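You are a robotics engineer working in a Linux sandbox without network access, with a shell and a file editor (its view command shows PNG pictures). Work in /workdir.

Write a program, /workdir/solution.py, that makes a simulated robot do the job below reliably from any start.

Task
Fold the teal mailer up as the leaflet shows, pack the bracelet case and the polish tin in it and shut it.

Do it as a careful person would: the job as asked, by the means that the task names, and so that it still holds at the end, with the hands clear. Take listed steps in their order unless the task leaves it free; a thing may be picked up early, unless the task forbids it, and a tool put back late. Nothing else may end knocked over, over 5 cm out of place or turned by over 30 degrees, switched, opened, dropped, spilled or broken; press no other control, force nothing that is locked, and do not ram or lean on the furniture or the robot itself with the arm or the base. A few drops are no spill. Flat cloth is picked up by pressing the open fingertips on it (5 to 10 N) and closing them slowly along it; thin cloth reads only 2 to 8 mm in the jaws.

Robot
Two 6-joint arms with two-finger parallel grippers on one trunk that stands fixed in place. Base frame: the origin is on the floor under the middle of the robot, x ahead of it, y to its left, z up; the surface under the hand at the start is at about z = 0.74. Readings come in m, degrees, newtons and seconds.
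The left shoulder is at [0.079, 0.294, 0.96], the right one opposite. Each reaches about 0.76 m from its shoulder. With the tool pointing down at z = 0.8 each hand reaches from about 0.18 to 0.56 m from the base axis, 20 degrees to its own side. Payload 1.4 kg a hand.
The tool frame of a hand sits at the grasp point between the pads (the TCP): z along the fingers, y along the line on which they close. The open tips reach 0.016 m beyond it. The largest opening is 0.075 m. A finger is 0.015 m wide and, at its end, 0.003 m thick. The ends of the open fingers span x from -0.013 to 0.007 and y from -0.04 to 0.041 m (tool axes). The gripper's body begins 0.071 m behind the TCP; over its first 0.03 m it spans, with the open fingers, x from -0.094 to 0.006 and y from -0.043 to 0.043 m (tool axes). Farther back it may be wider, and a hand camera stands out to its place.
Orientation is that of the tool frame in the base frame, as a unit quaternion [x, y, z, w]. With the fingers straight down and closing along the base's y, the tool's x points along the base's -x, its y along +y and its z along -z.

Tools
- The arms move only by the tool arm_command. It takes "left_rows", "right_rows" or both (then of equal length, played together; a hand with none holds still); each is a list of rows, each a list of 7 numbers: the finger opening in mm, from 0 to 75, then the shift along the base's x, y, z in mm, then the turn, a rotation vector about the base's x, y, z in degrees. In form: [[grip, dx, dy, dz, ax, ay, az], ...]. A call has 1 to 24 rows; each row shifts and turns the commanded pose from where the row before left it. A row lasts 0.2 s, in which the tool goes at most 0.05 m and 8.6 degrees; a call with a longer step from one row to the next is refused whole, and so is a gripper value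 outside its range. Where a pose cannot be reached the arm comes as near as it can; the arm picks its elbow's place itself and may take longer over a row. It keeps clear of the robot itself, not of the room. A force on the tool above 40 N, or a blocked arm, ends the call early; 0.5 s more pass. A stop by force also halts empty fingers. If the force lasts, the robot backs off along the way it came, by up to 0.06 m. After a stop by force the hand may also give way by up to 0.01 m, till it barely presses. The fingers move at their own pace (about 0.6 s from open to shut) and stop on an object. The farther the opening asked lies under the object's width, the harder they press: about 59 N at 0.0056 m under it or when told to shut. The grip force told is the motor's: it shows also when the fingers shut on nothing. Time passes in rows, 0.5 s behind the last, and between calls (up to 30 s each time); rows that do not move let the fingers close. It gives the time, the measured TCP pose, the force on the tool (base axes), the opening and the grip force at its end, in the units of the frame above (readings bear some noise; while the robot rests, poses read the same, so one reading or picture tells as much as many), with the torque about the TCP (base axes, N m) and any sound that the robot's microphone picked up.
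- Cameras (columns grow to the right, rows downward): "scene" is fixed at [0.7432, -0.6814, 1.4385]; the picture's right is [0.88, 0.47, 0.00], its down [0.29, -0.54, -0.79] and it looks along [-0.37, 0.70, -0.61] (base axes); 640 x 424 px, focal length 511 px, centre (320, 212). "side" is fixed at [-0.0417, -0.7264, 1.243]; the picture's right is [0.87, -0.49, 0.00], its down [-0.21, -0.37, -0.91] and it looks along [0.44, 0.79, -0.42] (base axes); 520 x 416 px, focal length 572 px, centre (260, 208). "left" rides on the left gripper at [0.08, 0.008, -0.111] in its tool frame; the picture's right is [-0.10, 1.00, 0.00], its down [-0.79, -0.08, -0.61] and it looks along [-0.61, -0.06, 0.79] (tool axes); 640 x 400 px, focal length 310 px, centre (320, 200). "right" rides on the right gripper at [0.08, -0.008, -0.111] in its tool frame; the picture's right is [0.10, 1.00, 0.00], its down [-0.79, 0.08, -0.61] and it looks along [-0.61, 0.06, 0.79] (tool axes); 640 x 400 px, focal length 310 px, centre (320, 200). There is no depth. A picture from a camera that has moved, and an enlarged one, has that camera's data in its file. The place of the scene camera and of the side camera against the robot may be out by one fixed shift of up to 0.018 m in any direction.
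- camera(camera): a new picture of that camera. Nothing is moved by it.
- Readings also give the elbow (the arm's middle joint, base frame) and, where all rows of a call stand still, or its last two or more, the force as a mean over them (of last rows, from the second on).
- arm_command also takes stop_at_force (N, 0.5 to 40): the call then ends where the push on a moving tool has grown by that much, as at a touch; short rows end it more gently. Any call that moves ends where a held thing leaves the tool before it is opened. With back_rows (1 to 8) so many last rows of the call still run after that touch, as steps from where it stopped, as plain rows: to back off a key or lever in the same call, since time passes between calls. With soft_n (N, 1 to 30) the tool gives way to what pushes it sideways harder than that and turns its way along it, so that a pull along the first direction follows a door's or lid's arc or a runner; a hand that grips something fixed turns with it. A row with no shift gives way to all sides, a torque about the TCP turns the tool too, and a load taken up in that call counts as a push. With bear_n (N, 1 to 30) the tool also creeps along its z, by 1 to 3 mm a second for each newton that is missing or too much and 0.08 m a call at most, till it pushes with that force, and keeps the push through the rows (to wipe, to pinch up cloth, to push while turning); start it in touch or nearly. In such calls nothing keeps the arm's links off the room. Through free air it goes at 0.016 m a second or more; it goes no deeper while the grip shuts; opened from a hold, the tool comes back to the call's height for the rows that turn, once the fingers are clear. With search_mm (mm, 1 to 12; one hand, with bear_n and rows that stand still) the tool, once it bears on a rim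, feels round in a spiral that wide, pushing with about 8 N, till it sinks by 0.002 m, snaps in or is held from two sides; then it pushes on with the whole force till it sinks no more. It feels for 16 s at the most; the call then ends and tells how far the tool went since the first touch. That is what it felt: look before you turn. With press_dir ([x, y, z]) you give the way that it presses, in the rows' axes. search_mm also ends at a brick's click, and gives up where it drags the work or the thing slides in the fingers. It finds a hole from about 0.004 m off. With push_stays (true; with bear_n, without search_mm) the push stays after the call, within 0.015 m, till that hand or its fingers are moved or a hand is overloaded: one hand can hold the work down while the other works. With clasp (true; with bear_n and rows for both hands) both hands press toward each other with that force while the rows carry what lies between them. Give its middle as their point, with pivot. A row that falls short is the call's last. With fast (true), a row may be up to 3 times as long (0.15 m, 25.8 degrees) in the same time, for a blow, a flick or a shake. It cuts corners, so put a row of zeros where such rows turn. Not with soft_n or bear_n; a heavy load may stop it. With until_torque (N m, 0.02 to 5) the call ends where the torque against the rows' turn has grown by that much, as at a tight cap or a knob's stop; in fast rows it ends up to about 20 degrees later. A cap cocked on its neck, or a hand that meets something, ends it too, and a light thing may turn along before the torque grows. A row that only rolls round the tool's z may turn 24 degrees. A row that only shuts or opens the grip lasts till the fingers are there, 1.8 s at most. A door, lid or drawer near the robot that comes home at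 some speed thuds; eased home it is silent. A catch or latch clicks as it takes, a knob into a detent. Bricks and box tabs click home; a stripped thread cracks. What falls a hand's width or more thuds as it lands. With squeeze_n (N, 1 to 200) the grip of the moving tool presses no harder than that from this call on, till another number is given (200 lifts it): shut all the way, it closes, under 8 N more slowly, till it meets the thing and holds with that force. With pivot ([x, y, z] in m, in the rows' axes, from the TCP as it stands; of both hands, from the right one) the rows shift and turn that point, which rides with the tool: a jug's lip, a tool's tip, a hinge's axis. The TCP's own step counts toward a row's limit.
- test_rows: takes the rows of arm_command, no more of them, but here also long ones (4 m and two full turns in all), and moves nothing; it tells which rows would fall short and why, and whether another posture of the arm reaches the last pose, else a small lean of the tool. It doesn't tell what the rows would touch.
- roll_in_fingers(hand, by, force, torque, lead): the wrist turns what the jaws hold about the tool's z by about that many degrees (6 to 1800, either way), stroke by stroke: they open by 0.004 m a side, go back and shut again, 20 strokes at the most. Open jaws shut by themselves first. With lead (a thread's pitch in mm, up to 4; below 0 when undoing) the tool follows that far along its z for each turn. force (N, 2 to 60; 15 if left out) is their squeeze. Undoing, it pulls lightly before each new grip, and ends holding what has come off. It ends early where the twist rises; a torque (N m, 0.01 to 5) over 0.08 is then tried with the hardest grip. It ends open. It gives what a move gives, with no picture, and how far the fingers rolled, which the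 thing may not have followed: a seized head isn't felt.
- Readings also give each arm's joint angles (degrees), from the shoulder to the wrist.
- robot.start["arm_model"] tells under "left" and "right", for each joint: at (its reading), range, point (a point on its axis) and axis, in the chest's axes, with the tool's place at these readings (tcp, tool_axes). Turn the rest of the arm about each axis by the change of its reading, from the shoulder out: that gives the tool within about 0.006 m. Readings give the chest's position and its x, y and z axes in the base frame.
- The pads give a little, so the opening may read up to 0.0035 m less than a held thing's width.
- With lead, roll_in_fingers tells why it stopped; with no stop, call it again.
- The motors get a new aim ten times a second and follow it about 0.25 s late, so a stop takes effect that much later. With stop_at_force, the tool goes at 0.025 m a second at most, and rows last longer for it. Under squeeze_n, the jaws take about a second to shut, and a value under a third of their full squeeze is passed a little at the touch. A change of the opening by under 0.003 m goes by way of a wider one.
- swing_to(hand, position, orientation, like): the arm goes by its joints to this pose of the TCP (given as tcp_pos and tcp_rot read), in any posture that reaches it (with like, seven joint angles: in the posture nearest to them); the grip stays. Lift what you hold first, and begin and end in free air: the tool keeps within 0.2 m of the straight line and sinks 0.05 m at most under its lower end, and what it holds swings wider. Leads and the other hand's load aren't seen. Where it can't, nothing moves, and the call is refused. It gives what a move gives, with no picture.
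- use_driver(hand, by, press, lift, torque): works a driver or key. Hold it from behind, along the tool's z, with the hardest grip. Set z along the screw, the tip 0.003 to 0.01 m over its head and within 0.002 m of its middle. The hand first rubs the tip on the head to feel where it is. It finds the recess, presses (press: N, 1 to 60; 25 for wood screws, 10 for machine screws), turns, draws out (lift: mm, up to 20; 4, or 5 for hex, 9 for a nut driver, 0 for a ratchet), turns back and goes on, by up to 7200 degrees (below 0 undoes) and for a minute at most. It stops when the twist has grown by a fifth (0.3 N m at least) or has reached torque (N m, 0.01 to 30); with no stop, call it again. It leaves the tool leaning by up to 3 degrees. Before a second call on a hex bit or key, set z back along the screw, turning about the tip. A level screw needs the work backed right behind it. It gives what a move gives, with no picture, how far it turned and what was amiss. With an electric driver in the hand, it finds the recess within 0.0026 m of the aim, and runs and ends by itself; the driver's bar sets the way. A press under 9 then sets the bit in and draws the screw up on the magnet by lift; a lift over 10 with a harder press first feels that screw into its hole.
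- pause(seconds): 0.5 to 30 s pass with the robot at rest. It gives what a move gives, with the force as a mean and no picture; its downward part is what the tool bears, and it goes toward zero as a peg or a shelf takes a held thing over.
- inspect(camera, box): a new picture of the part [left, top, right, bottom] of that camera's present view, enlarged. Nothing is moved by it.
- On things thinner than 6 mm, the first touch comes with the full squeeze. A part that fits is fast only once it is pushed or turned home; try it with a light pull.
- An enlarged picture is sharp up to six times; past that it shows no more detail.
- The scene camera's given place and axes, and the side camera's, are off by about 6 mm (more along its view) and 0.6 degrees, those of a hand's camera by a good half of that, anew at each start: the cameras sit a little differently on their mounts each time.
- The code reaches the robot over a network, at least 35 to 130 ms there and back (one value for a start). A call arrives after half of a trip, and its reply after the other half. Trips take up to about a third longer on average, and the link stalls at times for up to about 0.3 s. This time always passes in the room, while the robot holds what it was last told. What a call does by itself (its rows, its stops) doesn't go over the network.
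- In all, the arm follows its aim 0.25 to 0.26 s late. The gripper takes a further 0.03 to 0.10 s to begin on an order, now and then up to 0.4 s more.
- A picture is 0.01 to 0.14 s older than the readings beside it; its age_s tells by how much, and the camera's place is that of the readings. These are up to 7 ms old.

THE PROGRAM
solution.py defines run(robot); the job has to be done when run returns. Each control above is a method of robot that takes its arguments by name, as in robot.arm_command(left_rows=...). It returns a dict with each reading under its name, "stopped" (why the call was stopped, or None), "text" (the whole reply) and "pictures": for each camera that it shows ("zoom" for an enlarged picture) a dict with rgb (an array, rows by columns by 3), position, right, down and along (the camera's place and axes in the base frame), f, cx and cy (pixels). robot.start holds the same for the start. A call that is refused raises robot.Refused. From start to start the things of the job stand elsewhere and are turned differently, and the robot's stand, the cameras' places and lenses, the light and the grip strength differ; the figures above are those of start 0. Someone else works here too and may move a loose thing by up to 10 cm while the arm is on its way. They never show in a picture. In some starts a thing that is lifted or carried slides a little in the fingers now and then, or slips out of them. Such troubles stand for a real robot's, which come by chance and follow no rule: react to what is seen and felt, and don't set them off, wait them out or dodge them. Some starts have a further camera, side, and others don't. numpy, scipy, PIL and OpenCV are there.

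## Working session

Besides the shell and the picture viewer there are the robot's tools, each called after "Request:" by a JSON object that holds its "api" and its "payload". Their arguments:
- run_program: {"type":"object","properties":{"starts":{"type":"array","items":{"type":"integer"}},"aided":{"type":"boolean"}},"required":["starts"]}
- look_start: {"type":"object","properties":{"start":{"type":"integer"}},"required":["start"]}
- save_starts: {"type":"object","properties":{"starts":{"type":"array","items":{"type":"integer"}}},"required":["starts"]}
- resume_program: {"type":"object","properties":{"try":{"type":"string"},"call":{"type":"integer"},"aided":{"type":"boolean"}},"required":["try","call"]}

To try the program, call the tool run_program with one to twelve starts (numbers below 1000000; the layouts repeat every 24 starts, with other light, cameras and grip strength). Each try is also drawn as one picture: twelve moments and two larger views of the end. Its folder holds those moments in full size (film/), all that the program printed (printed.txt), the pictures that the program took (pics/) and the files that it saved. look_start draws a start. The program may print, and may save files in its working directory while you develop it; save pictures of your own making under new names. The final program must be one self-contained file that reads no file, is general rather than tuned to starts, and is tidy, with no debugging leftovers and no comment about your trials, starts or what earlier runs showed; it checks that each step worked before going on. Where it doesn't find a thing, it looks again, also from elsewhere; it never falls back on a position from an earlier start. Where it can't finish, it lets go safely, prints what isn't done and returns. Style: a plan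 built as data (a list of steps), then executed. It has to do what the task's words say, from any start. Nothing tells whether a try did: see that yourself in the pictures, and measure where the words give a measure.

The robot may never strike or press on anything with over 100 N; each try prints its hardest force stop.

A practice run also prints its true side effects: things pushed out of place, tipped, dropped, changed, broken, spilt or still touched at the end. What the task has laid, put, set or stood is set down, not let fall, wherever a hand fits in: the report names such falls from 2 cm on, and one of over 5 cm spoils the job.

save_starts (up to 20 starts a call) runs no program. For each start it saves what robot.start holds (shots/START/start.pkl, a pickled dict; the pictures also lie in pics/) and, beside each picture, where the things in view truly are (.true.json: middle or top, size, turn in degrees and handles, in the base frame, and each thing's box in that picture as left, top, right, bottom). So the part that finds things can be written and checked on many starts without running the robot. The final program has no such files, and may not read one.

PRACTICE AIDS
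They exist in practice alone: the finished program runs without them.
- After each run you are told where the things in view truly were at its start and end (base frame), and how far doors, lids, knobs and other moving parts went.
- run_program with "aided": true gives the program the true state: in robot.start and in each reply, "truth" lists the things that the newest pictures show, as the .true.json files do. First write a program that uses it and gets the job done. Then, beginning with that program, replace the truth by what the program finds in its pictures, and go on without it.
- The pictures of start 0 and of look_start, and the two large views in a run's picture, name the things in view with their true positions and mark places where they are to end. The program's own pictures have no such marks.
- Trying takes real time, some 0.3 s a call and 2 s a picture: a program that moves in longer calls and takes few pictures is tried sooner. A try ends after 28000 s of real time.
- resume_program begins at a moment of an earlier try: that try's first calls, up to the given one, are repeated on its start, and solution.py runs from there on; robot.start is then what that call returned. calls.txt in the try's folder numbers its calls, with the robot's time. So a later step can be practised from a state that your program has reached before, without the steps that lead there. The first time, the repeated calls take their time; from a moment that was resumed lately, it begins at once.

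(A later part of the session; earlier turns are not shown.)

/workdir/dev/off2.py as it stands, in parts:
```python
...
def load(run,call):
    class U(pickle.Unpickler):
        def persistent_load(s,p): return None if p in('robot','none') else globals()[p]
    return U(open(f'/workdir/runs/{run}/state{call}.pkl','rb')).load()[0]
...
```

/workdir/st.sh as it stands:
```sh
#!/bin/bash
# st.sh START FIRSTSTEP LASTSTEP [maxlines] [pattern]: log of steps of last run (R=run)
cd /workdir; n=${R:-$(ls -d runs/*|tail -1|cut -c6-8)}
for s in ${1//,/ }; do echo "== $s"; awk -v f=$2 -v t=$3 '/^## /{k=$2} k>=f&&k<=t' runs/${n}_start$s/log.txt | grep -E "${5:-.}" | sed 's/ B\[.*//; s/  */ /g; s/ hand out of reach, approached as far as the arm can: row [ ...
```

```bash
cd /workdir && cat src/g_job.py
```

```text
# ---------------------------------------------------------------- the job

class Job(Carrier):
    SIDE_HINGE = {'near side': (86, -42, 0), 'far side': (-86, -42, 0)}
    WALL_SHAPES = [{'front wall': (90, 1), 'wall top': (82, 2), 'inner wall': (98, 2)},
                   {'front wall': (50, 9), 'wall top': (38, 8), 'inner wall': (60, 18)},
                   {'front wall': (47, 7), 'wall top': (38, 9), 'inner wall': (8, 6)},
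                   {'front wall': (47, 7), 'wall top': (4, 3), 'inner wall': (2, 2)}]
    LID_SHAPES = [{'back wall': (88, 1.5), 'lid': (90, 4), 'flap': (88, 2)},
                  {'back wall': (84, 4), 'lid': (60, 9), 'flap': (65, 6)},
                  {'back wall': (50, 7), 'lid': (45, 10), 'flap': (65, 6)},
                  {'back wall': (38, 8), 'lid': (4, 8), 'flap': (62, 5)}]

    def __init__(self, robot):
        super().__init__(robot)
        self.table, self.edge, self.done = Table(), None, set()
        self.things = {'bracelet case': Thing('bracelet case', 125, 42, red_tint),
                       'polish tin': Thing('polish tin', 52, 52, blue_tint)}
        self.attempt, self.shapes = 0, [{}]

    # ---- checks

    def noted(self, what):
        return what in self.done

    def bent(self, name, least, most=125):
        return self.state.sigma(name) < Tracker.DOUBT and least <= self.state[name] <= most

    def upright(self, name):
        return self.bent(name, 84 - 3 * self.attempt)

    def work_place(self):
        """Square to the table, with the near side over its edge if the hands can work there."""
        x = np.clip(395, self.edge + 82, self.edge + 130) if self.edge > 240 else 385
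        return np.array([0, x, 35 * self.front.side])

    def squared(self):
        return (abs(self.state['place'] - self.work_place()) < np.array([3, 6, 14]) * (1 + 0.3 * self.attempt)).all()

    def tray_place(self):
        """Where the hands reach the far side, or later get round the lid."""
        if self.state['far wing'] < 88 and self.state['near wing'] < 11:
            return np.minimum(self.work_place(), [0, max(400, self.edge + 50), np.inf])
        return np.array([0, max(np.clip(self.edge + 190, 395, 415), self.edge + 85), 120 * self.front.side])

    def placed(self, slack=1):
        return (abs(self.state['place'] - self.tray_place()) < np.array([8, 15, 20]) * (slack + 0.3 * self.attempt)).all()

    def clearance(self, thing, pose):
        """The least distance of a thing at this pose from the blank's way to the work place and from the room for work."""
        moves = [self.state.place() @ M for phase in self.glide(self.work_place()) for M in phase]
        swept, outline = np.concatenate([apply(M, CARD.points[::4]) for M in moves]), apply(pose, thing.outline)
        return min((outline[:, 1] * self.front.side).min() - 285, *(gap(swept, p) for p in np.r_[outline, pose[None, :3, 3]]))

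    def is_aside(self, thing):
        return (thing.pose is not None and self.clearance(thing, thing.pose) > 8
                and (self.choose_grasp(self.front, thing, []) or (None, 90))[1] < 20)

    def all_aside(self):
        return all(map(self.is_aside, self.things.values()))

    def packed(self, name):
        thing = self.things[name]
        if thing.pose is None or name not in self.done:
            return False
        outline = apply(inv(self.state.place()), thing.footprint())
        return abs(outline[:, 0]).max() < 74 and abs(outline[:, 1]).max() < 60

    def curled(self):
        return self.state['wall top'] + self.state['inner wall'] > 25

    def latched(self):
        return self.link.clicks >= 2

    def lid_down(self):
        return self.bent('back wall', 80) and self.bent('lid', 78)

    # ---- steps

    def get_bearings(self):
        """Find the blank, calibrate the cameras and joints on it, and map the table."""
        if self.attempt:
            self.park(self.front, self.back)
        views = {camera: self.link.picture(camera) for camera in self.fixed}
        _, mirror, *place = max(self.state.find_mailer(view, camera, (1, -1), np.array([430, 0])) for camera, view in views.items())
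        self.state.mirror[1, 1] = mirror
        self.state.expect('place', place, [2, 20, 20])
        self.back, self.front = (self.link.arms[name] for name in ('right', 'left')[::mirror])
        if not self.survey():
            raise Trouble('the blank was not found')
        seen = dict.fromkeys(self.link.arms, 0)

        def look(camera):
            view = self.link.picture(camera)
            if self.state.update(view, camera):
                self.state.prepare(view, camera)
                self.table.add(view, self.state['place'][1])
                seen[camera] = seen.get(camera, 0) + 1
        for arm in self.link.arms.values():
            self.state.find_lens(arm)
            look(arm.name)
        for near, apart, height, yaw, pitch in ((80, 170, 190, 0, 0), (50, 150, 130, 55, 20), (30, 170, 110, 80, -5)):
            _, x, y = self.state['place']
            ways = {}
            for arm in self.link.arms.values():
                spot = (np.clip(x - near, 290, 400), np.clip(arm.side * (y - 40 * mirror) + apart, 60, 330) * arm.side, TABLE + height)
                bulk = rot(-arm.side * yaw * Z) @ N
                ways[arm] = [way(self.local(hand(spot, bulk, lean(bulk, pitch))), 75)]
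            self.move(ways)
            for camera in self.link.arms:
                look(camera)
        self.park(self.front, self.back)
        for camera in self.fixed:
            look(camera)
        self.edge = self.table.edge()
        for thing in self.things.values():
            thing.edge = self.edge
        log('   edge', self.edge, np.array(self.table.edges).T, seen)  #dev
        if min(seen['left'], seen['right']) >= 2:
            self.done.add('bearings')

    def free_spot(self, thing, pitch, arms, ys, merit):
        """The best tool pose, by a merit of the thing's pose, at which these arms can set it down on a free spot."""
        others, options = [other for other in self.things.values() if other is not thing], []
        for x in np.arange(max(self.edge + 25 + thing.length / 2, 310), 545, 15):
            for y in ys:
                pose = frame(p=(x, y, TABLE + thing.HEIGHT))
                outline = apply(pose, thing.outline)
                room = min(gap(outline, p) for other in others for p in np.r_[other.footprint(), other.pose[None, :3, 3]])
                options.append((merit(pose) + 3 * min(room, 45), x, y))
        for _, x, y in sorted(options, reverse=True):
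            poses = [hand((x, y, TABLE + thing.HEIGHT - self.GRASP_DEPTH), N, lean(N, p)) for p in (pitch, 0, 20)]
            if arms[0].margin(poses[0], frame(p=Z * 70) @ poses[0]) > 2 and all(max(map(arm.margin, poses[1:])) > 4 for arm in arms[1:]):
                return poses[0]
        raise Trouble(f'there is no room for the {thing.name}')

    def shelve(self, thing):
        """Take a thing to the side of the front hand, by way of the middle if it lies on the other side."""
        def middle(pose):
            n, v, _ = apply(inv(self.state.place()), pose[:3, 3])
            return 5 * min(0, max(abs(n) - 100, abs(v) - 90)) - 0.3 * abs(pose[1, 3]) - 0.3 * abs(pose[0, 3] - 340)

        def aside(pose):
            around = apply(pose, np.concatenate([thing.outline * s for s in (0.4, 0.8, 1.25)]))
            return (4 * min(self.clearance(thing, pose), 25) - 60 * self.table.covered(around)
                    - 0.1 * np.linalg.norm(pose[:2, 3] - [390, 350 * self.front.side]))
        others = [other for other in self.things.values() if other is not thing]
        legs = [((self.front, self.front), np.arange(335, 460, 20) * self.front.side, aside)]
        if thing.pose[1, 3] * self.front.side < 0 and not self.choose_grasp(self.front, thing, others):
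            legs.insert(0, ((self.back, self.front), np.arange(-140, 141, 20), middle))
        for arms, ys, merit in legs:
            pitch = self.pick(arms[0], thing, others)
            self.set_down(arms[0], thing, lambda: self.free_spot(thing, pitch, arms, ys, merit),
                          lambda: [self.sight(arms[0], other) for other in others], 40, 20)
            self.shift(arms[0], Z * 25, 75)
            self.sight(arms[0], thing)
            if arms[0] is self.back:
                self.park(self.back)

    def set_aside(self):
        for thing in self.things.values():
            self.find(thing)
        for thing in sorted(self.things.values(), key=lambda thing: -thing.pose[1, 3] * self.front.side):
            if not self.is_aside(thing):
                self.shelve(thing)
        self.rise(self.front, 110)
        self.disturb()
        self.survey()

    def square_blank(self):
        self.drag(self.work_place(), self.edge)
        self.park(self.front, self.back)
        self.survey()

    def lift_near_side(self):
        overhang = self.state['place'][1] - 143 < self.edge - 4
        self.pinch(self.front, 'near side', self.SIDE_HINGE['near side'], 57, V, *((26, -9) if overhang else (30, -2)))

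    def lift_panel(self, name):
        """Hold a side or a wing on the table and lift the blank by the opposite side."""
        n, wall = (1, 'far side') if 'near' in name else (-1, 'near side')
        self.pin(self.back, (100 * n, 55) if 'side' in name else (97 * n, 190), V, -V, height=100)
        pose = self.grasp_wall(self.front, wall, -33, V, 8 if n > 0 else 28)
        self.hoist(self.front, wall, pose, {name: 42, wall: 0 if self.latched() else -13}, self.back)
        self.let_go(self.front)
        self.done.add(name)
        if not self.latched():
            self.state.loosen('far wing' if 'side' in name else 'far side', 5)
        self.measure(self.front if 'side' in name else self.back, name, 18, 50)

    def fold_side(self, name):
        far = name == 'far side'
        if self.state[name] < (14 if far else 11) and self.attempt % 4 < 3:
            return self.lift_panel(name) if far else self.lift_near_side()
        self.pin(self.back, (30 if far else -10, 95), V)
        self.crease(self.front, name, self.SIDE_HINGE[name], 57, V, 170 if self.state[name] > 60 else 160, 20 if far else 10)
        self.rise(self.back)

    def fold_ear(self, name):
        arm = self.front if 'front' in name else self.back
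        holder, away = self.other(arm), -outward(name)
        if apply(self.pose(arm), TIP) @ away > -40:
            self.park(arm)
        self.pin(holder, (10, 90 * away[1]), away, height=100)
        self.ear(arm, name, 152 + 4 * self.attempt)
        self.rise(holder, 110)

    def straighten_side(self, name):
        self.park(self.back)
        self.straighten(self.front, name)

    def lift_front_wall(self):
        self.park(self.back)
        pose = self.grasp_wall(self.front, 'near side', -10, V, -10)
        self.hoist(self.front, 'near side', pose, {'front wall': 45})
        self.let_go(self.front)
        self.measure(self.front, 'front wall', 20, 60)

    def hold_floor(self):
        self.hover(self.front, way(hand((0, -200, 130), -N, lean(V, 20)), self.front.grip))
        self.pin(self.back, (0, 18), V, -V, 33, force=9, height=100)

    def fold_front_wall(self):
        self.hold_floor()
        self.raise_front(self.front)
        self.rise(self.back, 110)
        self.park(self.back)
        self.overlook(self.front, -20)
        self.measure(self.front, 'front wall', 49, 100)

    def crease_wall_top(self):
        self.park(self.back)
        self.shapes = self.WALL_SHAPES[2:]
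        self.curl(self.front)
        self.overlook(self.front, -20)
        self.recognise(self.shapes, self.front)

    def roll_front_wall(self):
        if not self.curled():
            self.crease_wall_top()
        self.hold_floor()
        self.shapes = self.WALL_SHAPES
        self.roll_in(self.front, self.back)
        for name in ('front wall', 'near side', 'far side', 'near front ear', 'far front ear'):
            self.state.expect(name, 90, 1.5)
        self.done.add('rolled')

    def click_tabs(self):
        if self.state['front wall'] < 75:
            self.roll_front_wall()
        elif self.attempt:
            self.approach(self.front, self.astride(20, 40), 70, squeeze_n=200)
        self.latch(self.front, 9 + self.attempt)
        self.disturb(8)
        if self.latched():
            self.shapes = [dict.fromkeys(('front wall', 'wall top', 'inner wall'), (90, 0.5))]
        self.recognise(self.shapes, self.front)

    def fold_wing(self, name):
        n = 1 if name == 'near wing' else -1
        hinge = 82.3 * n, 203, 0
        if self.attempt % 2 == 0 and (self.state[name] < 11 or not (self.attempt or name in self.done)):
            if self.state['place'][1] - 103 * n < self.edge:
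                self.park(self.front)
                return self.pinch(self.back, name, hinge, 51.7, -V, 26, -9)
            return self.lift_panel(name)
        self.pin(self.front, (-15 if n > 0 else 30, 148), -V, tilt=35, height=120)
        self.crease(self.back, name, hinge, 51.7, -V, (150 if n > 0 else 159) + 3 * self.attempt, 25 if n > 0 else 30, 3)
        self.rise(self.front, 120)
        self.park(self.back)

    def slide_tray(self):
        goal, pose = self.tray_place(), self.grasp_wall(self.front, 'near side', -25, V, 28)
        points = [way(M @ pose, 0) for phase in self.glide(goal) for M in phase]
        self.move({self.front: points})
        self.settle(self.front, points[-1])
        self.state.expect('place', goal, [2.5, 6, 6])
        self.let_go(self.front)
        self.look(self.front)

    def lift_back_wall(self):
        """Tip the tray back on its lid."""
        pose = self.grasp_wall(self.front, 'near side', -10, V, 30)
        self.hoist(self.front, 'near side', pose, {'back wall': 50})
        self.let_go(self.front)
        self.rise(self.front, 130)
        self.measure(self.front, 'back wall', 16, 50)

    def fold_flap(self):
        self.sweep_flap(self.back, self.front, 110 + 5 * self.attempt)
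        self.park(self.front)
        self.overlook(self.back, 140)
        self.measure(self.back, 'flap', 61)

    def fold_back_wall(self):
        self.raise_lid(self.back, self.front)
        self.park(self.back)
        self.overlook(self.front, -20)
        self.measure(self.front, 'back wall', 40, 80)

    def pack(self, name, v, bulk, roll):
        thing, arm = self.things[name], self.front
        others = [other for other in self.things.values() if other is not thing]
        self.done.discard(name)
        if self.attempt:
            for loose in self.things.values():
                if loose.name not in self.done:
                    self.find(loose)
        for other in others:
            if other.name not in self.done and gap(thing.footprint(), other.pose[:3, 3]) < other.width / 2 + 16:
                self.shelve(other)
        if thing.pose[1, 3] * arm.side < 0:
            self.shelve(thing)
        self.rise(arm, 130)
        pitch = self.pick(arm, thing, others)

        def goal():
            spot = (0, v, 1 + thing.HEIGHT - self.GRASP_DEPTH + thing.width / 2 * sind(roll))
            return self.state.place() @ hand(spot, bulk, lean(bulk, pitch) + V * sind(roll)) @ self.state.mirror
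        self.set_down(arm, thing, goal, lambda: self.look(arm), 80, 7)
        self.rise(arm, 110, 75)
        self.disturb(3)
        self.look(arm)
        if self.sight(arm, thing) is not None:
            self.done.add(name)

    def close_lid(self):
        self.shapes = self.LID_SHAPES
        if not self.bent('lid', -10):
            raise Trouble('the lid cannot be made out')
        if self.state['lid'] < 25 and not self.placed(2.5):
            self.slide_tray()
        trim = self.lower_lid(self.back, self.front)
        for reach in (-52, -49, -47):
            if self.tuck(self.front, self.back, trim, reach):
                break
            self.move({self.back: [self.cradle(31)]}, {self.back: trim}, step=12)
            self.state.expect('lid', 60, 4)
        self.bear_down(self.back)
        self.park(self.back)
        self.hover(self.front, way(hand((70, -30, 190), -N), 75))
        self.peek('free', at=(0, 0, 60), half=150)  #dev
        self.recognise(self.shapes, self.front)

    def press_home(self):
        if not self.lid_down():
            self.close_lid()
        flush = self.press_lid(self.front)
        self.hover(self.front, way(hand((70, 0, 150), -N), 75))
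        self.recognise(self.shapes, self.front)
        verdicts = [self.boxed(self.front.name)]
        self.park(self.front)
        self.peek('end', at=(0, 0, 60), half=150)  #dev
        verdicts += [self.boxed(camera) for camera in self.fixed]
        if flush and True in verdicts and False not in verdicts:
            self.done.add('shut')

    def stand_clear(self):
        """Put down what is carried, let go and take the hands out of the way."""
        for arm in self.link.arms.values():
            arm.command = arm.pose.copy()
            if arm.load is not None and arm.width > 20:
                self.shift(arm, -Z * np.clip(apply(self.pose(arm), TIP)[2] - 4, 0, 200), rows=8, stop_at_force=12)
            arm.load = None
            with suppress(Bump):
                self.shift(arm, grip=min(75, arm.width + 12), rows=3, squeeze_n=200)
            with suppress(Bump):
                self.withdraw(arm, 60)
            with suppress(Bump):
                self.rise(arm, 170)
        self.park(self.front, self.back)

    def recover(self):
        """Get clear, find the mailer again and bring it back if it has strayed."""
        self.stand_clear()
        self.disturb(8)
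        self.state.loosen('creases', 2)
        self.recognise(self.shapes)
        self.overlook(self.front, -40)
        self.recognise(self.shapes, self.front)
        if self.bent('near side', 74) and self.state['lid'] < 25 and not self.placed():
            self.slide_tray()


# Each step: what it is for, how it is done, how one tells that it is done, and how often it may be tried.
PLAN = [
    ('find the blank', (Job.get_bearings,), (Job.noted, 'bearings'), 3),
    ('set the case and the tin aside', (Job.set_aside,), (Job.all_aside,), 6),
    ('square the blank', (Job.square_blank,), (Job.squared,), 6),
    ('fold the near side up', (Job.fold_side, 'near side'), (Job.bent, 'near side', 74), 15),
    ('draw the blank within reach', (Job.slide_tray,), (Job.placed,), 3),
    ('lift the far wing', (Job.lift_panel, 'far wing'), (Job.bent, 'far wing', 13), 3),
    ('fold the far side up', (Job.fold_side, 'far side'), (Job.bent, 'far side', 74), 7),
    ('set the near side upright', (Job.fold_side, 'near side'), (Job.bent, 'near side', 74), 2),
    *[(f'fold the {ear} in', (Job.fold_ear, ear), (Job.bent, ear, 68), 3)
      for ear in ('near front ear', 'far front ear', 'near back ear', 'far back ear')],
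    ('lift the front wall', (Job.lift_front_wall,), (Job.bent, 'front wall', 12), 3),
    *[(f'straighten the {side}', (Job.straighten_side, side), (Job.upright, side), 3) for side in ('far side', 'near side')],
    ('fold the front wall up', (Job.fold_front_wall,), (Job.bent, 'front wall', 38), 3),
    ('crease the wall top', (Job.crease_wall_top,), (Job.curled,), 3),
    ('roll the inner wall over the ears', (Job.roll_front_wall,), (Job.noted, 'rolled'), 3),
    ('click the tabs home', (Job.click_tabs,), (Job.latched,), 5),
    ('fold the far wing', (Job.fold_wing, 'far wing'), (Job.bent, 'far wing', 88), 6),
    ('slide the tray along', (Job.slide_tray,), (Job.placed,), 4),
    ('fold the near wing', (Job.fold_wing, 'near wing'), (Job.bent, 'near wing', 88), 8),
    ('lift the back wall', (Job.lift_back_wall,), (Job.bent, 'back wall', 10), 3),
    ('fold the flap', (Job.fold_flap,), (Job.bent, 'flap', 50), 4),
    ('fold the back wall up', (Job.fold_back_wall,), (Job.bent, 'back wall', 25), 3),
    ('pack the bracelet case', (Job.pack, 'bracelet case', 27, -N, 10), (Job.packed, 'bracelet case'), 5),
    ('pack the polish tin', (Job.pack, 'polish tin', -27, V, 0), (Job.packed, 'polish tin'), 5),
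    ('lead the lid over and tuck the flap in', (Job.close_lid,), (Job.lid_down,), 4),
    ('press the lid shut', (Job.press_home,), (Job.noted, 'shut'), 2),
]


def carry_out(job, action, check, tries):
    """Try a step till its check holds; returns None, or why it does not."""
    reason = 'it did not take'
    for job.attempt in range(tries):
        if check[0](job, *check[1:]):
            return None
        try:
            action[0](job, *action[1:])
        except (Trouble, np.linalg.LinAlgError) as trouble:
            reason = str(trouble)
            log('!! trouble', reason)  #dev
            with suppress(Trouble):
                job.recover()
    return None if check[0](job, *check[1:]) else reason


def run(robot):
    job = Job(robot)
    for index, (purpose, *step) in enumerate(PLAN):
        reason = carry_out(job, *step)
        if reason:
            with suppress(Trouble):
                job.stand_clear()
            print(f'Could not {purpose}: {reason}.')
            print('Not done:', '; '.join(left[0] for left in PLAN[index:]) + '.')
            return
    print('The mailer is folded, packed and shut.')
```

```bash
cd /workdir && cat src/f_pack.py; sed -n 1,90p src/c_card.py | grep -n "class View" ; grep -n "picture(" src/*.py
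```

```text
# ---------------------------------------------------------------- picking up and setting down

class Carrier(Folder):
    GRASP_DEPTH = 12

    def see(self, camera):
        view = self.link.picture(camera)
        self.state.prepare(view, camera)
        return view

    def go(self, arm, poses, grip, **options):
        """Move through tool poses of the base frame."""
        self.move({arm: [way(self.local(pose), grip) for pose in poses]}, **options)

    def find(self, thing):
        """Look for a thing with every camera, then with each hand's from several places."""
        places = [None] + [(arm, hand((x, y * arm.side, TABLE + 210), bulk, lean(bulk, 10)))
                           for x, y, turn in ((300, 300, 0), (330, 330, 45), (300, 230, -45)) for arm in self.link.arms.values()
                           for bulk in [rot(turn * arm.side * Z) @ N]]
        for place in places:
            if place:
                self.go(place[0], [place[1]], 75)
            cameras = [place[0].name] if place else [*self.fixed, *self.link.arms]
            score, pose = max((thing.spot(self.see(camera)) for camera in cameras), key=lambda found: found[0])
            if place:
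                self.park(place[0])
            if score > 0.4:
                thing.pose = pose
                self.peek_thing(thing, score)  #dev
                return
        thing.ruled_out = []
        raise Trouble(f'the {thing.name} was not found')

    def sight(self, arm, thing):
        """Look at a thing from the hand; returns how far it is from where it was thought to be, or None."""
        score, pose = thing.spot(self.see(arm.name), thing.pose[:2, 3], 230)
        if score < 0.35:
            return None
        moved, thing.pose = np.linalg.norm(pose[:3, 3] - thing.pose[:3, 3]), pose
        self.peek_thing(thing, score)  #dev
        return moved if score > 0.6 else max(moved, 20)

    def choose_grasp(self, arm, thing, others):
        """(tool pose, pitch) of the most upright grasp that the arm can reach, or None."""
        middle = thing.pose[:3, 3] - Z * self.GRASP_DEPTH
        radial = unit((middle - arm.shoulder) * [1, 1, 0])
        bulks = [rot(turn * Z) @ radial for turn in (0, 30, -30, 60, -60, 90, -90)] if thing.round else [
            s * thing.pose[:3, 0] for s in (1, -1)]
        options = []
        for pitch in (0, 15, 30):
            for bulk in bulks:
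                pose = hand(middle, bulk, lean(bulk, pitch))
                if arm.margin(pose, frame(p=Z * 70) @ pose) > 3:
                    fingers = [middle + s * (thing.width / 2 + 14) * pose[:3, 1] for s in (1, -1)]
                    room = min([12] + [gap(other.footprint(), finger) for other in others for finger in fingers])
                    options.append((pitch - 5 * room + 0.1 * len(options), pose, pitch))
        return min(options, key=lambda option: option[0])[1:] if options else None

    def tow(self, arm, thing):
        """Draw a thing that is too far or too near to a better place with a fingertip on its top."""
        offset = (thing.pose[:3, 3] - arm.shoulder) * [1, 1, 0]
        radial, far = unit(offset), np.linalg.norm(offset) > 380
        heading, length = radial * (-120 if far else 85), thing.pose[:3, 0]
        spot = thing.pose[:3, 3] + np.sign(length @ heading) * length * (thing.length - thing.width) * 0.3

        def at(height, part=0):
            return hand(spot + Z * height + heading * part, radial, lean(radial, 35 if far else -10))
        if arm.margin(at(0)) < -15:
            thing.ruled_out.append(thing.pose[:3, 3])
            raise Trouble(f'the {thing.name} cannot be reached')
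        self.go(arm, [at(50), at(10)], 0, squeeze_n=200)
        self.go(arm, [at(-13), at(-13, 1), at(10, 1)], 0, step=14)
        self.go(arm, [at(80, 1.3)], 75)
        thing.pose = frame(p=heading * 0.9) @ thing.pose
        self.sight(arm, thing)

    def pick(self, arm, thing, others):
        """Take a thing up by its middle; returns the hand's pitch."""
        height = 75
        for _ in range(8):
            grasp = self.choose_grasp(arm, thing, others)
            if grasp is None:
                self.tow(arm, thing)
                continue
            self.hover(arm, way(self.local(frame(p=Z * height) @ grasp[0]), 75), squeeze_n=200)
            moved = self.sight(arm, thing)
            if moved is None:
                thing.ruled_out.append(thing.pose[:3, 3])
                raise Trouble(f'the {thing.name} is not where it was seen')
            if height < 75 and moved < 8:
                break
            height = 35 if moved < 25 else 75
        else:
            raise Trouble(f'the hand could not get over the {thing.name}')
        pose, pitch = self.choose_grasp(arm, thing, others) or grasp
        if np.linalg.norm(rotvec(pose[:3, :3] @ grasp[0][:3, :3].T)) > 12:
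            pose, pitch = frame(p=thing.pose[:3, 3] - Z * self.GRASP_DEPTH - apply(grasp[0], TIP)) @ grasp[0], grasp[1]
        self.go(arm, [frame(p=Z * 20) @ pose, pose], min(75, thing.width + 22), step=15)
        self.settle(arm, way(self.local(pose), 0))
        self.shift(arm, grip=0, rows=1, squeeze_n=40)
        self.shift(arm, rows=2)
        thing.in_hand = inv(pose) @ frame(hand((0, 0, 0), -pose[:3, 0] * [1, 1, 0], Z)[:3, :3], thing.pose[:3, 3])
        arm.load = apply(thing.in_hand, np.r_[thing.outline, thing.outline - Z * thing.HEIGHT])
        self.check_hold(arm, thing)
        self.go(arm, [frame(p=Z * 35) @ pose], 0, step=15)
        self.check_hold(arm, thing)
        return pitch

    def check_hold(self, arm, thing):
        if abs(arm.width - thing.width + 1) > 5:
            raise Trouble(f'the fingers do not hold the {thing.name}')

    def slid(self, arm, thing):
        """How far the thing has slid along the jaws, in the tool's frame."""
        load, arm.load = arm.load, None
        view, plane = self.see(arm.name), self.state.tool(arm) @ thing.in_hand
        arm.load = load
        score, pose = thing.match(view, plane, thing.length * 0.53 + 40, 1, [0])
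        log('   in hand', score, apply(inv(plane), pose[:3, 3]), arm.width)  #dev
        return thing.in_hand[:3, 0] * apply(inv(plane), pose[:3, 3])[0] * (score > 0.48)

    def set_down(self, arm, thing, goal, look, height, opening):
        """Carry the thing at a height to a tool pose, which is asked for again after a look, and let go once it stands."""
        self.rise(arm, height)
        self.go(arm, [frame(p=Z * height) @ goal()], 0)
        self.check_hold(arm, thing)
        look()
        aim = goal()
        pose = aim @ frame(p=-self.slid(arm, thing))
        self.go(arm, [frame(p=Z * height) @ pose], 0)
        self.settle(arm, raised(way(self.local(pose), 0), height))
        self.go(arm, [frame(p=Z * 8) @ pose], 0, step=15)
        self.settle(arm, raised(way(self.local(pose), 0), 8))
        self.check_hold(arm, thing)
        self.shift(arm, -Z * 11)
        self.peek('set', arm)  #dev
        self.shift(arm, grip=thing.width + opening, rows=4, squeeze_n=200)
        arm.load, thing.pose = None, aim @ thing.in_hand
        self.withdraw(arm, height + 10)


15:class View:
src/b_robot.py:88:    def picture(self, camera, box=None):
src/d_track.py:189:        view = self.link.picture(arm.name, (200, 115, 440, 215))
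src/e_ops.py:108:    def picture(self, camera):
src/e_ops.py:111:            return self.link.picture(camera)
src/e_ops.py:116:        return self.link.picture(camera, [*low, *high] if (high - low).min() > 40 else None)
src/e_ops.py:120:        share = self.state.update(self.picture(arm.name), arm.name)
src/e_ops.py:122:            share = self.state.update(self.picture(arm.name), arm.name)
src/e_ops.py:132:        return any(self.state.update(self.picture(camera), camera) for camera in self.fixed) or self.best_of([{}], self.search)
src/e_ops.py:137:            view = self.link.picture(camera)
src/e_ops.py:142:                if share := self.state.update(self.picture(camera), camera):
src/e_ops.py:160:        views = {camera: self.picture(camera) for camera in (*self.fixed, *(arm.name for arm in arms))}
src/e_ops.py:178:            view = self.picture(camera := camera or arm.name)
src/e_ops.py:634:        view = self.link.picture(camera)
src/f_pack.py:7:        view = self.link.picture(camera)
src/g_job.py:84:        views = {camera: self.link.picture(camera) for camera in self.fixed}
src/g_job.py:94:            view = self.link.picture(camera)
src/y_dev.py:54:    view=j.link.picture(cam,[*np.maximum(p-[w,.66*w],0),*np.minimum(p+[w,.66*w],v.size)]); cv2.imwrite('v%03d_%s.png'%(CALLS[0],tag),np.uint8(view.rgb[...,::-1]))
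```

```bash
cd /workdir && sed -n 1,200p src/e_ops.py; sed -n 10,45p src/c_card.py
```

```text
# ---------------------------------------------------------------- moving and looking

def way(pose, grip, force=None, contact=None):
    """A waypoint: tool pose, opening, and the force that the tool should bear at a point."""
    return pose, grip, force, TIP if contact is None else apply(inv(pose), contact)


def shifted(point, by):
    return way(frame(p=by) @ point[0], point[1])


def raised(point, height):
    return shifted(point, Z * height)


def outward(name):
    """Level direction from a crease to the free end of its panel, in the flat blank."""
    return np.cross(Z, PANELS[name][2])


class Hands:
    """Moves given in the mailer's frame, and the pictures that keep that frame up to date."""

    def __init__(self, robot):
        self.link = Link(robot)
        self.state = Tracker(self.link)
        self.fixed = {name: View(picture) for name, picture in robot.start['pictures'].items() if name not in self.link.arms}
        self.front, self.back = self.link.arms['left'], self.link.arms['right']

    def other(self, arm):
        return self.front if arm is self.back else self.back

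    def local(self, pose):
        """A tool pose of the base frame in the mailer's frame."""
        return inv(self.state.place()) @ pose @ self.state.mirror

    def pose(self, arm):
        return self.local(self.state.tool(arm))

    def miss(self, arm, point):
        return apply(point[0], TIP) - apply(self.pose(arm), TIP)

    def move(self, ways, trims=None, **options):
        place, mirror = self.state.place(), self.state.mirror

        def command(arm, pose, force, contact):
            goal = place @ frame(p=trims[arm] if trims else np.zeros(3)) @ pose @ mirror
            return self.state.command(arm, goal, None if force is None else place[:3, :3] @ force, apply(mirror, contact))
        self.link.follow({arm: [(command(arm, pose, force, contact), grip) for pose, grip, force, contact in points]
                          for arm, points in ways.items()}, **options)

    def lead(self, ways, every=3, limit=22, trims=None, **options):
        """Follow waypoints in short stretches, making up for the lag of the soft joints after each."""
        trims = trims or {arm: np.zeros(3) for arm in ways}
        for first in range(0, max(map(len, ways.values())), every):
            stretch = {arm: points[first:first + every] or points[-1:] for arm, points in ways.items()}
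            self.move(stretch, trims, **options)
            for arm, points in stretch.items():
                trim = trims[arm] + 0.7 * self.miss(arm, points[-1])
                trims[arm] = trim * min(1, limit / np.linalg.norm(trim))
        return trims

    def shift(self, arm, by=(0, 0, 0), grip=None, rows=2, **options):
        by = self.state.place()[:3, :3] @ by
        self.link.follow({arm: [(frame(p=by * (i + 1) / rows) @ arm.command, arm.grip if grip is None else grip)
                                for i in range(rows)]}, **options)

    def settle(self, arm, point, times=1, limit=14):
        """Make up for what the soft joints fall short of a waypoint."""
        total = np.zeros(3)
        for _ in range(times):
            miss = self.miss(arm, point)
            if np.linalg.norm(miss) > 45:
                raise Trouble(f'the {arm.name} hand did not get to its place')
            if np.linalg.norm(miss) < 1.5:
                break
            wanted = (total + miss) * min(1, limit / np.linalg.norm(total + miss))
            self.shift(arm, wanted - total)
            total = wanted

    def wait(self, seconds):
        self.link.call('pause', seconds=seconds)

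    def rise(self, arm, height=100, grip=None):
        pose = self.pose(arm)
        self.move({arm: [raised(way(pose, arm.grip if grip is None else grip), max(0, height - apply(pose, TIP)[2]))]})

    def withdraw(self, arm, distance):
        """Draw the hand back along its fingers."""
        self.move({arm: [way(self.pose(arm) @ frame(p=-Z * d), arm.grip) for d in (10, distance)]})

    def park(self, *arms):
        self.move({arm: [way(self.local(hand((340, 340 * arm.side, TABLE + 170), N)), arm.grip)] for arm in arms})

    def hover(self, arm, point, **options):
        """Go to a waypoint in free air; if the arm ends far from it, its command is taken anew from the readings."""
        self.move({arm: [point]}, **options)
        if self.link.distance(arm.command, arm.pose, 14, 3) > 1:
            log('   resync', arm.name, self.link.distance(arm.command, arm.pose, 1, 99), self.link.distance(arm.command, arm.pose, 999, 1))  #dev
            arm.command = arm.pose.copy()
            self.move({arm: [point]})

    def approach(self, arm, point, height, **options):
        """Go to above a waypoint and look from there."""
        self.hover(arm, raised(point, height), **options)
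        self.look(arm)

    def picture(self, camera):
        """A picture of the mailer; a fixed camera's is enlarged."""
        if camera in self.link.arms:
            return self.link.picture(camera)
        view = self.fixed[camera]
        frames = CARD.frames(self.state.place(), self.state['creases'])[CARD.panel]
        pixels = view.project(np.einsum('nij,nj->ni', frames[:, :3, :3], CARD.points) + frames[:, :3, 3])
        low, high = np.maximum(pixels.min(0) - 25, 0), np.minimum(pixels.max(0) + 25, view.size)
        return self.link.picture(camera, [*low, *high] if (high - low).min() > 40 else None)

    def look(self, arm):
        """Update the state from a hand's camera; if nothing fits, see whether the mailer has been moved."""
        share = self.state.update(self.picture(arm.name), arm.name)
        if not share and self.survey():
            share = self.state.update(self.picture(arm.name), arm.name)
        return share

    def overlook(self, arm, v):
        """Take a hand to where its camera sees the inside of the card."""
        self.rise(arm, 150)
        self.hover(arm, way(hand((40, v, 170), -N, lean(-N, 8)), 75), squeeze_n=200)

    def survey(self):
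        """Update the state from a fixed camera, searching the table if the mailer is not where it was."""
        return any(self.state.update(self.picture(camera), camera) for camera in self.fixed) or self.best_of([{}], self.search)

    def search(self):
        self.state.loosen('creases', 3)
        for camera in self.fixed:
            view = self.link.picture(camera)
            score, _, *place = self.state.find_mailer(view, camera, [self.state.mirror[1, 1]], self.state['place'][1:])
            log('   search', score, np.array(place))  #dev
            if score > 0.3:
                self.state.expect('place', place, [2.5, 7, 7])
                if share := self.state.update(self.picture(camera), camera):
                    return share * score
        return 0

    def best_of(self, shapes, fit):
        """Fit the state to each shape, a table of creases' angles and their spread, and keep the best; 0 if none fits."""
        fits = [(0, self.state.x, self.state.P)]
        for shape in shapes:
            self.state.x, self.state.P = (values.copy() for values in fits[0][1:])
            for name, (angle, spread) in shape.items():
                self.state.expect(name, angle, spread)
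            fits.append((fit(), self.state.x, self.state.P))
        log('   shapes', np.array([fit[0] * 100 for fit in fits[1:]]))  #dev
        share, self.state.x, self.state.P = max(fits, key=lambda found: found[0])
        return share

    def recognise(self, shapes, *arms):
        """Find out which of some shapes the mailer has, and where it is."""
        views = {camera: self.picture(camera) for camera in (*self.fixed, *(arm.name for arm in arms))}
        if not (self.best_of(shapes, lambda: sum(self.state.update(view, camera) for camera, view in views.items()))
                or self.best_of(shapes, self.search)):
            for name in shapes[0]:
                self.state.loosen(name, Tracker.DOUBT)
            raise Trouble('the mailer does not look as it should')

    def disturb(self, shift=4):
        self.state.loosen('place', [shift / 3, shift, shift])

    def measure(self, arm, name, guess, most=130):
        """Find the angle of a crease that has just been worked on, with as many pictures as it takes."""
        angles, seen = np.arange(0, most, 2.5), False
        scores = -np.minimum(((angles - guess) / 12) ** 2, np.minimum(((angles - self.state[name]) / 15) ** 2 + 3, 8))
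        self.state.expect(name, guess, 99)
        for camera in (arm.name, *self.fixed, self.other(arm).name, None):
            if camera is None:
                self.withdraw(arm, 60)
            view = self.picture(camera := camera or arm.name)
            if self.state.update(view, camera):
                scores, seen = scores + self.state.scan(view, camera, name, angles), True
                best = angles[scores.argmax()]
                self.peek_scan(name, best, scores.max() - scores[abs(angles - best) > 8].max())  #dev
                if scores.max() - scores[abs(angles - best) > 8].max() > (7 if abs(best - guess) < 15 else 25):
                    break
        if not seen:
            raise Trouble(f'the {name} could not be seen')
        self.state.expect(name, angles[scores.argmax()], 3)
        return self.state[name]


# ---------------------------------------------------------------- the ways to bend the card

class Folder(Hands):
    ASLANT = 20

    def pin(self, arm, at, away, bulk=-N, tilt=25, force=11, height=80, level=0, brace=(0, 0, 0)):
        """Press on the card with shut fingers, the hand leaning away."""
        point = way(hand((*at, level), bulk, lean(-away, tilt)), 0)
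        self.move({arm: [raised(point, above) for above in (height, 36, 20, 8)]}, squeeze_n=200)
        self.settle(arm, raised(point, 8))
def level_grid(corner, cell, shape, z):
    x, y = np.mgrid[:shape[0], :shape[1]] * cell
    return np.dstack([corner[0] + x, corner[1] + y, np.full(shape, float(z))])


class View:
    def __init__(self, picture):
        U, _, W = np.linalg.svd(np.array([picture['right'], picture['down'], picture['along']], float).T)
        self.pose = self.given = frame(U @ W, np.array(picture['position']) * 1000)
        self.focal, self.centre = picture['f'], np.array([picture['cx'], picture['cy']]) - 0.5
        self.rgb = cv2.GaussianBlur(picture['rgb'].astype(np.float32), (0, 0), 0.7)
        self.size = np.array(self.rgb.shape[1::-1])
        red, green, blue = self.rgb.transpose(2, 0, 1)
        self.teal = (np.minimum(green, 1.1 * blue) - red) / (green + 25)

    def project(self, points):
        local = apply(inv(self.pose), points)
        return self.centre + self.focal * local[..., :2] / np.maximum(local[..., 2:], 1)

    def depth(self, points):
        return apply(inv(self.pose), points)[..., 2]

    def rays(self, pixels):
        pixels = np.asarray(pixels, float)
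        local = np.concatenate([(pixels - self.centre) / self.focal, np.ones(pixels.shape[:-1] + (1,))], -1)
        return local @ self.pose[:3, :3].T

    def on_level(self, pixels, z):
        rays = self.rays(pixels)
        return self.pose[:3, 3] + rays * (z - self.pose[2, 3]) / np.minimum(rays[..., 2:], -1e-6)

    def hide(self, hulls):
        """Mark the pixels that convex clouds of points may cover."""
        self.hidden = np.zeros(self.teal.shape, np.uint8)
        for points in hulls:
            points = points[self.depth(points) > 15]
```

```bash
cd /workdir && ls runs | tail -12; python3 - <<'P'
import json,glob
for f in sorted(glob.glob('/workdir/runs/079_start47/pics/*scene*.json'))[:2]+sorted(glob.glob('/workdir/runs/079_start47/pics/*side*.json'))[:2]:
    d=json.load(open(f)); print(f,{k:d[k] for k in d if k in('f','cx','cy','width','height','size')}, list(d)[:14])
P
grep -n -B6 -A3 refused runs/079_start47/log.txt | cut -c1-200
```

```text
078_start45
078_start46
079_start47
079_start49
079_start52
079_start53
079_start54
079_start59
079_start62
079_start64
079_start68
079_start71
/workdir/runs/079_start47/pics/000_scene.json {'f': 582.5, 'cx': 320.0, 'cy': 212.0} ['position', 'right', 'down', 'along', 'f', 'cx', 'cy', 'age_s']
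/workdir/runs/079_start47/pics/001_scene.json {'f': 582.5, 'cx': 320.0, 'cy': 212.0} ['position', 'right', 'down', 'along', 'f', 'cx', 'cy', 'age_s']
/workdir/runs/079_start47/pics/000_side.json {'f': 520.4, 'cx': 260.0, 'cy': 208.0} ['position', 'right', 'down', 'along', 'f', 'cx', 'cy', 'age_s']
/workdir/runs/079_start47/pics/002_side.json {'f': 520.4, 'cx': 260.0, 'cy': 208.0} ['position', 'right', 'down', 'along', 'f', 'cx', 'cy', 'age_s']
27-69 >> set  F [1. 2. 3.] tip [103.  13.   5.] w 50.4
28-   thing pol 0.84 [323.   1.] err [ 0.  1. -2.] tilt 0
29-   thing pol 0.83 [325.  -3.] err [ 2. -3. -2.] tilt 0
30-   thing pol 0.84 [325.  -5.] err [ 2. -5. -2.] tilt 0
31-   thing bra 0.76 [393. 356.] err [-6.  0.  0.] tilt 0
32-   in hand 0.8 [ 1.4 -0.6  0. ] 50.0
33:!! trouble the robot refused a call (444 is not a number from 0 to 424)
34-102 scene 0.91 B[-29. 421. -35.] err[-0. -2. -3.]
35-102 side 0.92 B[-29. 421. -35.] err[-0. -2. -3.]
36-   shapes [183.4]
```

```bash
cd /workdir && R=079 ./st.sh 64 18 18 60 2>&1 | cut -c1-170; echo; R=079 ./st.sh 64 5 6 70 2>&1 | cut -c1-170
```

```text
== 64
## 18 click the tabs home t=691
530 >> pinched iw=88 nfe=90 ffe=90 ns=89 fs=89 F [-0 1 6] tip [ -6 -54 30] w 10.5
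!! trouble the fingers do not hold the double wall
539 scene 0.00 iw=73/98~2
539 side 0.00 iw=73/98~2
539 scene 0.00 fw=89/50~9 wt=82/38~8
539 side 0.00 fw=89/50~9 wt=82/38~8
539 scene 0.00 fw=89/47~7 wt=82/38~9 iw=73/8~6
539 side 0.00 fw=89/47~7 wt=82/38~9 iw=73/8~6
539 scene 0.00 fw=89/47~7 wt=82/4~3 iw=73/2~2
539 side 0.00 fw=89/47~7 wt=82/4~3 iw=73/2~2
 shapes [0 0 0 0]
 search 0.2 [ -6 358 268]
 search 0.6 [ 0 354 368]
542 side 0.00 iw=73/98~4
 search 0.2 [ -9 362 260]
 search 0.7 [ -3 354 336]
545 side 0.00 fw=89/50~9 wt=82/38~9
 search 0.2 [ -6 358 264]
 search 0.7 [ -3 354 336]
548 side 0.00 fw=89/47~8 wt=82/38~9 iw=73/8~7
 search 0.2 [ -6 358 268]
 search 0.7 [ 0 354 368]
551 side 0.00 fw=89/47~8 wt=82/4~4 iw=73/2~4
 shapes [0 0 0 0]
 resync left 18.5 2.7
554 left 0.00 ns=85/90~2 fs=83/90~2
555 scene 0.00 ns=85/90~2 fs=83/90~2
556 side 0.00 ns=85/90~2 fs=83/90~2
 search 0.8 [ -3 370 188]
558 scene 0.72 ns=85/92~1 fw=16/21~1
 shapes [58]
559 left 0.79 ns=85/92~1 nbe=87/83~1
562 >> pinched fw=40 iw=44 wt=56 F [-1 1 -2] tip [ -1 -62 10] w 0.1
!! trouble the fingers do not hold the double wall
571 scene 0.00 fw=40/90~1 wt=54/82~2 iw=43/98~2 ns=85/92~2 nbe=87/83~2
571 side 0.84 fw=40/90~1 wt=54/82~2 iw=43/98~1
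571 scene 0.68 fw=40/50~9 wt=54/38~8 ns=85/97~1 nbe=87/80~1
571 side 0.68 fw=40/49~0 wt=54/35~8 ns=85/99~1 nbe=87/78~1 ffe=89/84~1
571 scene 0.51 wt=54/39~9 iw=43/8~6 ns=85/96~1 nbe=87/80~1
571 side 0.61 wt=54/48~5 iw=43/9~6 ns=85/98~1 nbe=87/79~1 ffe=89/84~1
571 scene 0.00 fw=40/47~7 wt=54/4~3 iw=43/2~2 ns=85/92~2 nbe=87/83~2
571 side 0.84 fw=40/47~7 wt=54/4~3 iw=43/2~2
 shapes [ 83.5 136.4 112.3 83.6]
576 scene 0.00 fw=40/90~1 wt=54/82~2 iw=43/98~2 ns=85/99~1 nbe=87/78~1 ffe=89/84~1
576 side 0.65 fw=40/90~1 wt=54/82~2 iw=43/99~1 ns=85/99~1 nbe=87/78~1 ffe=89/85~1
576 left 0.64 fw=40/90~1 wt=54/82~2 iw=43/99~1 ns=85/99~1 nbe=87/80~1 ffe=89/84~1
576 scene 0.61 fw=40/50~9 wt=54/38~8 ns=85/98~1 nbe=87/78~1 ffe=89/84~1
576 side 0.70 fw=40/49~0 wt=54/35~8 ns=85/98~1 nbe=87/78~1 ffe=89/84~1
576 left 0.83 fw=40/49~0 wt=54/35~8 ns=85/98~1 nbe=87/79~1 ffe=89/84~1
576 scene 0.60 fw=40/57~3 wt=54/36~8 iw=43/6~6 ns=85/98~1 nbe=87/78~1 ffe=89/84~1
576 side 0.61 fw=40/60~1 wt=54/30~5 iw=43/5~5 ns=85/99~0 nbe=87/78~1 ffe=89/85~1
576 left 0.60 fw=40/60~1 wt=54/30~5 iw=43/5~5 ns=85/98~0 nbe=87/79~1 ffe=89/85~1
576 scene 0.00 fw=40/47~7 wt=54/4~3 iw=43/2~2 ns=85/99~1 nbe=87/78~1 ffe=89/84~1
576 side 0.63 fw=40/50~5 wt=54/4~3 iw=43/2~2 ns=85/99~1 nbe=87/78~1 ffe=89/84~1
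576 left 0.69 fw=40/51~5 wt=54/4~3 iw=43/2~2 ns=85/99~1 nbe=87/79~1 ffe=89/84~0
 shapes [129.2 214.7 181.5 132.2]
578 left 0.78 fw=40/49~0 wt=54/35~8 ns=85/98~1 nbe=87/79~1 ffe=89/84~1
587 left 0.79 fw=41/49~0 wt=54/35~8 ns=85/91~1 nbe=87/79~1 ffe=89/84~1
593 left 0.88 fw=41/49~0 wt=54/35~8 ns=85/90~0 nbe=87/79~0 ffe=89/84~1

== 64
## 5 lift the far wing t=217
193 left 0.87 ns=84/85~0
 [198] left OOR joint 4 at its end (1 is at the shoulder); short by 0.014 m and 3.0 degrees)
 [199] left OOR joint 4 at its end (1 is at the shoulder); short by 0.006 m and 0.0 degrees)
 [200] left OOR joint 4 at its end (1 is at the shoulder); short by 0.011 m and 0.0 degrees)
202 >> hoisted fw=31 lid=11 bw=-11 fs=21 tilt 31 F [ 2 -0 -2] tip [ 40 -34 127] w 0.9
 [204] left OOR joint 4 at its end (1 is at the shoulder); short by 0.015 m and 3.0 degrees)
208 right 0.92 bw=-0/-0~0 lid=0/0~0 fs=9/10~1
 scan fw 5.0 true 14.8 margin 2.6
209 scene 0.91
 scan fw 10.0 true 14.8 margin 5.0
210 side 0.85
 scan fw 12.5 true 14.8 margin 23.4
215 left 0.83 fw=2/4~2
 [220] left OOR joint 4 at its end (1 is at the shoulder); short by 0.004 m and 1.0 degrees)
 [221] left OOR joint 4 at its end (1 is at the shoulder); short by 0.017 m and 4.0 degrees)
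 [222] left OOR joint 4 at its end (1 is at the shoulder); short by 0.006 m and 0.0 degrees)
 [223] left OOR joint 4 at its end (1 is at the shoulder); short by 0.012 m and 0.0 degrees)
225 >> hoisted fw=32 lid=9 bw=-9 tilt 33 F [ 3 1 -1] tip [ 41 -32 128] w 1.5
 [227] left OOR joint 4 at its end (1 is at the shoulder); short by 0.015 m and 4.0 degrees)
231 right 0.92 bw=-0/-0~0 lid=0/-0~0
 scan fw 12.5 true 16.1 margin 3.8
232 scene 0.90
 scan fw 12.5 true 16.1 margin 4.8
233 side 0.86
 scan fw 15.0 true 16.1 margin 23.2
saved 233 t 272.9
## 6 fold the far side up t=273
238 left 0.00 fs=5/12~0 fw=16/15~3
239 scene 0.00 fs=5/12~0
240 side 0.00 fs=5/12~0
 search 0.4 [ -6 406 36]
242 scene 0.53 ns=84/89~0 ffe=1/-4~2
 shapes [21.4]
243 left 0.55 ns=84/89~0 fw=16/8~3
 [248] left OOR joint 4 at its end (1 is at the shoulder); short by 0.005 m and 1.0 degrees)
 [249] left OOR joint 4 at its end (1 is at the shoulder); short by 0.017 m and 3.0 degrees)
 [250] left OOR joint 4 at its end (1 is at the shoulder); short by 0.005 m and 0.0 degrees)
 [251] left OOR joint 4 at its end (1 is at the shoulder); short by 0.012 m and 0.0 degrees)
253 >> hoisted fs=16 tilt 35 F [ 1 -0 1] tip [ 43 -34 131] w 1.3
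 [255] left OOR joint 4 at its end (1 is at the shoulder); short by 0.017 m and 3.0 degrees)
259 left 0.84 ns=84/85~0
 scan fs 10.0 true 11.3 margin 9.8
264 left 0.00 fs=4/10~3
265 scene 0.00 fs=4/10~3
266 side 0.00 fs=4/10~3
 search 0.4 [ -6 410 32]
268 scene 0.80 ns=84/89~0 fs=4/-5~1
 shapes [33.2]
269 left 0.61 ns=84/88~0 fs=4/-5~1
 [274] left OOR joint 4 at its end (1 is at the shoulder); short by 0.005 m and 1.0 degrees)
 [275] left OOR joint 4 at its end (1 is at the shoulder); short by 0.017 m and 5.0 degrees)
 [276] left OOR joint 4 at its end (1 is at the shoulder); short by 0.006 m and 0.0 degrees)
 [277] left OOR joint 4 at its end (1 is at the shoulder); short by 0.01 m and 0.0 degrees)
279 >> hoisted ns=75 fs=39 bw=4 fw=27 lid=3 tilt 39 F [-2 0 -0] tip [ 38 -33 127] w 1.1
 [281] left OOR joint 4 at its end (1 is at the shoulder); short by 0.016 m and 5.0 degrees)
285 left 0.78 bw=-0/3~1 lid=0/-1~1 ns=84/84~0 ffe=1/-3~1 fw=16/16~1
 scan fs 27.5 true 19.8 margin 10.3
290 left 0.00 nw=0/8~1 fs=20/28~3 ffe=1/-3~1
291 scene 0.87 nw=0/9~1
292 left 0.00 nw=0/9~1
299 >> peak fs=9 F [ 0 -1 -0] tip [ -8 -41 14] w 75.1
302 left 0.91 nw=0/9~1
 scan fs 17.5 true 8.6 margin 2.3
303 scene 0.87 nw=0/9~1 ffe=1/-3~1
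 scan fs 17.5 true 8.6 margin 7.4
304 side 0.00 nw=0/9~1 ffe=1/-3~1
305 right 0.77 wt=0/-5~3 nw=0/9~1
 scan fs 17.5 true 8.6 margin 10.0
307 left 0.93 wt=0/-5~3 nw=0/9~1 ffe=1/-3~1
```

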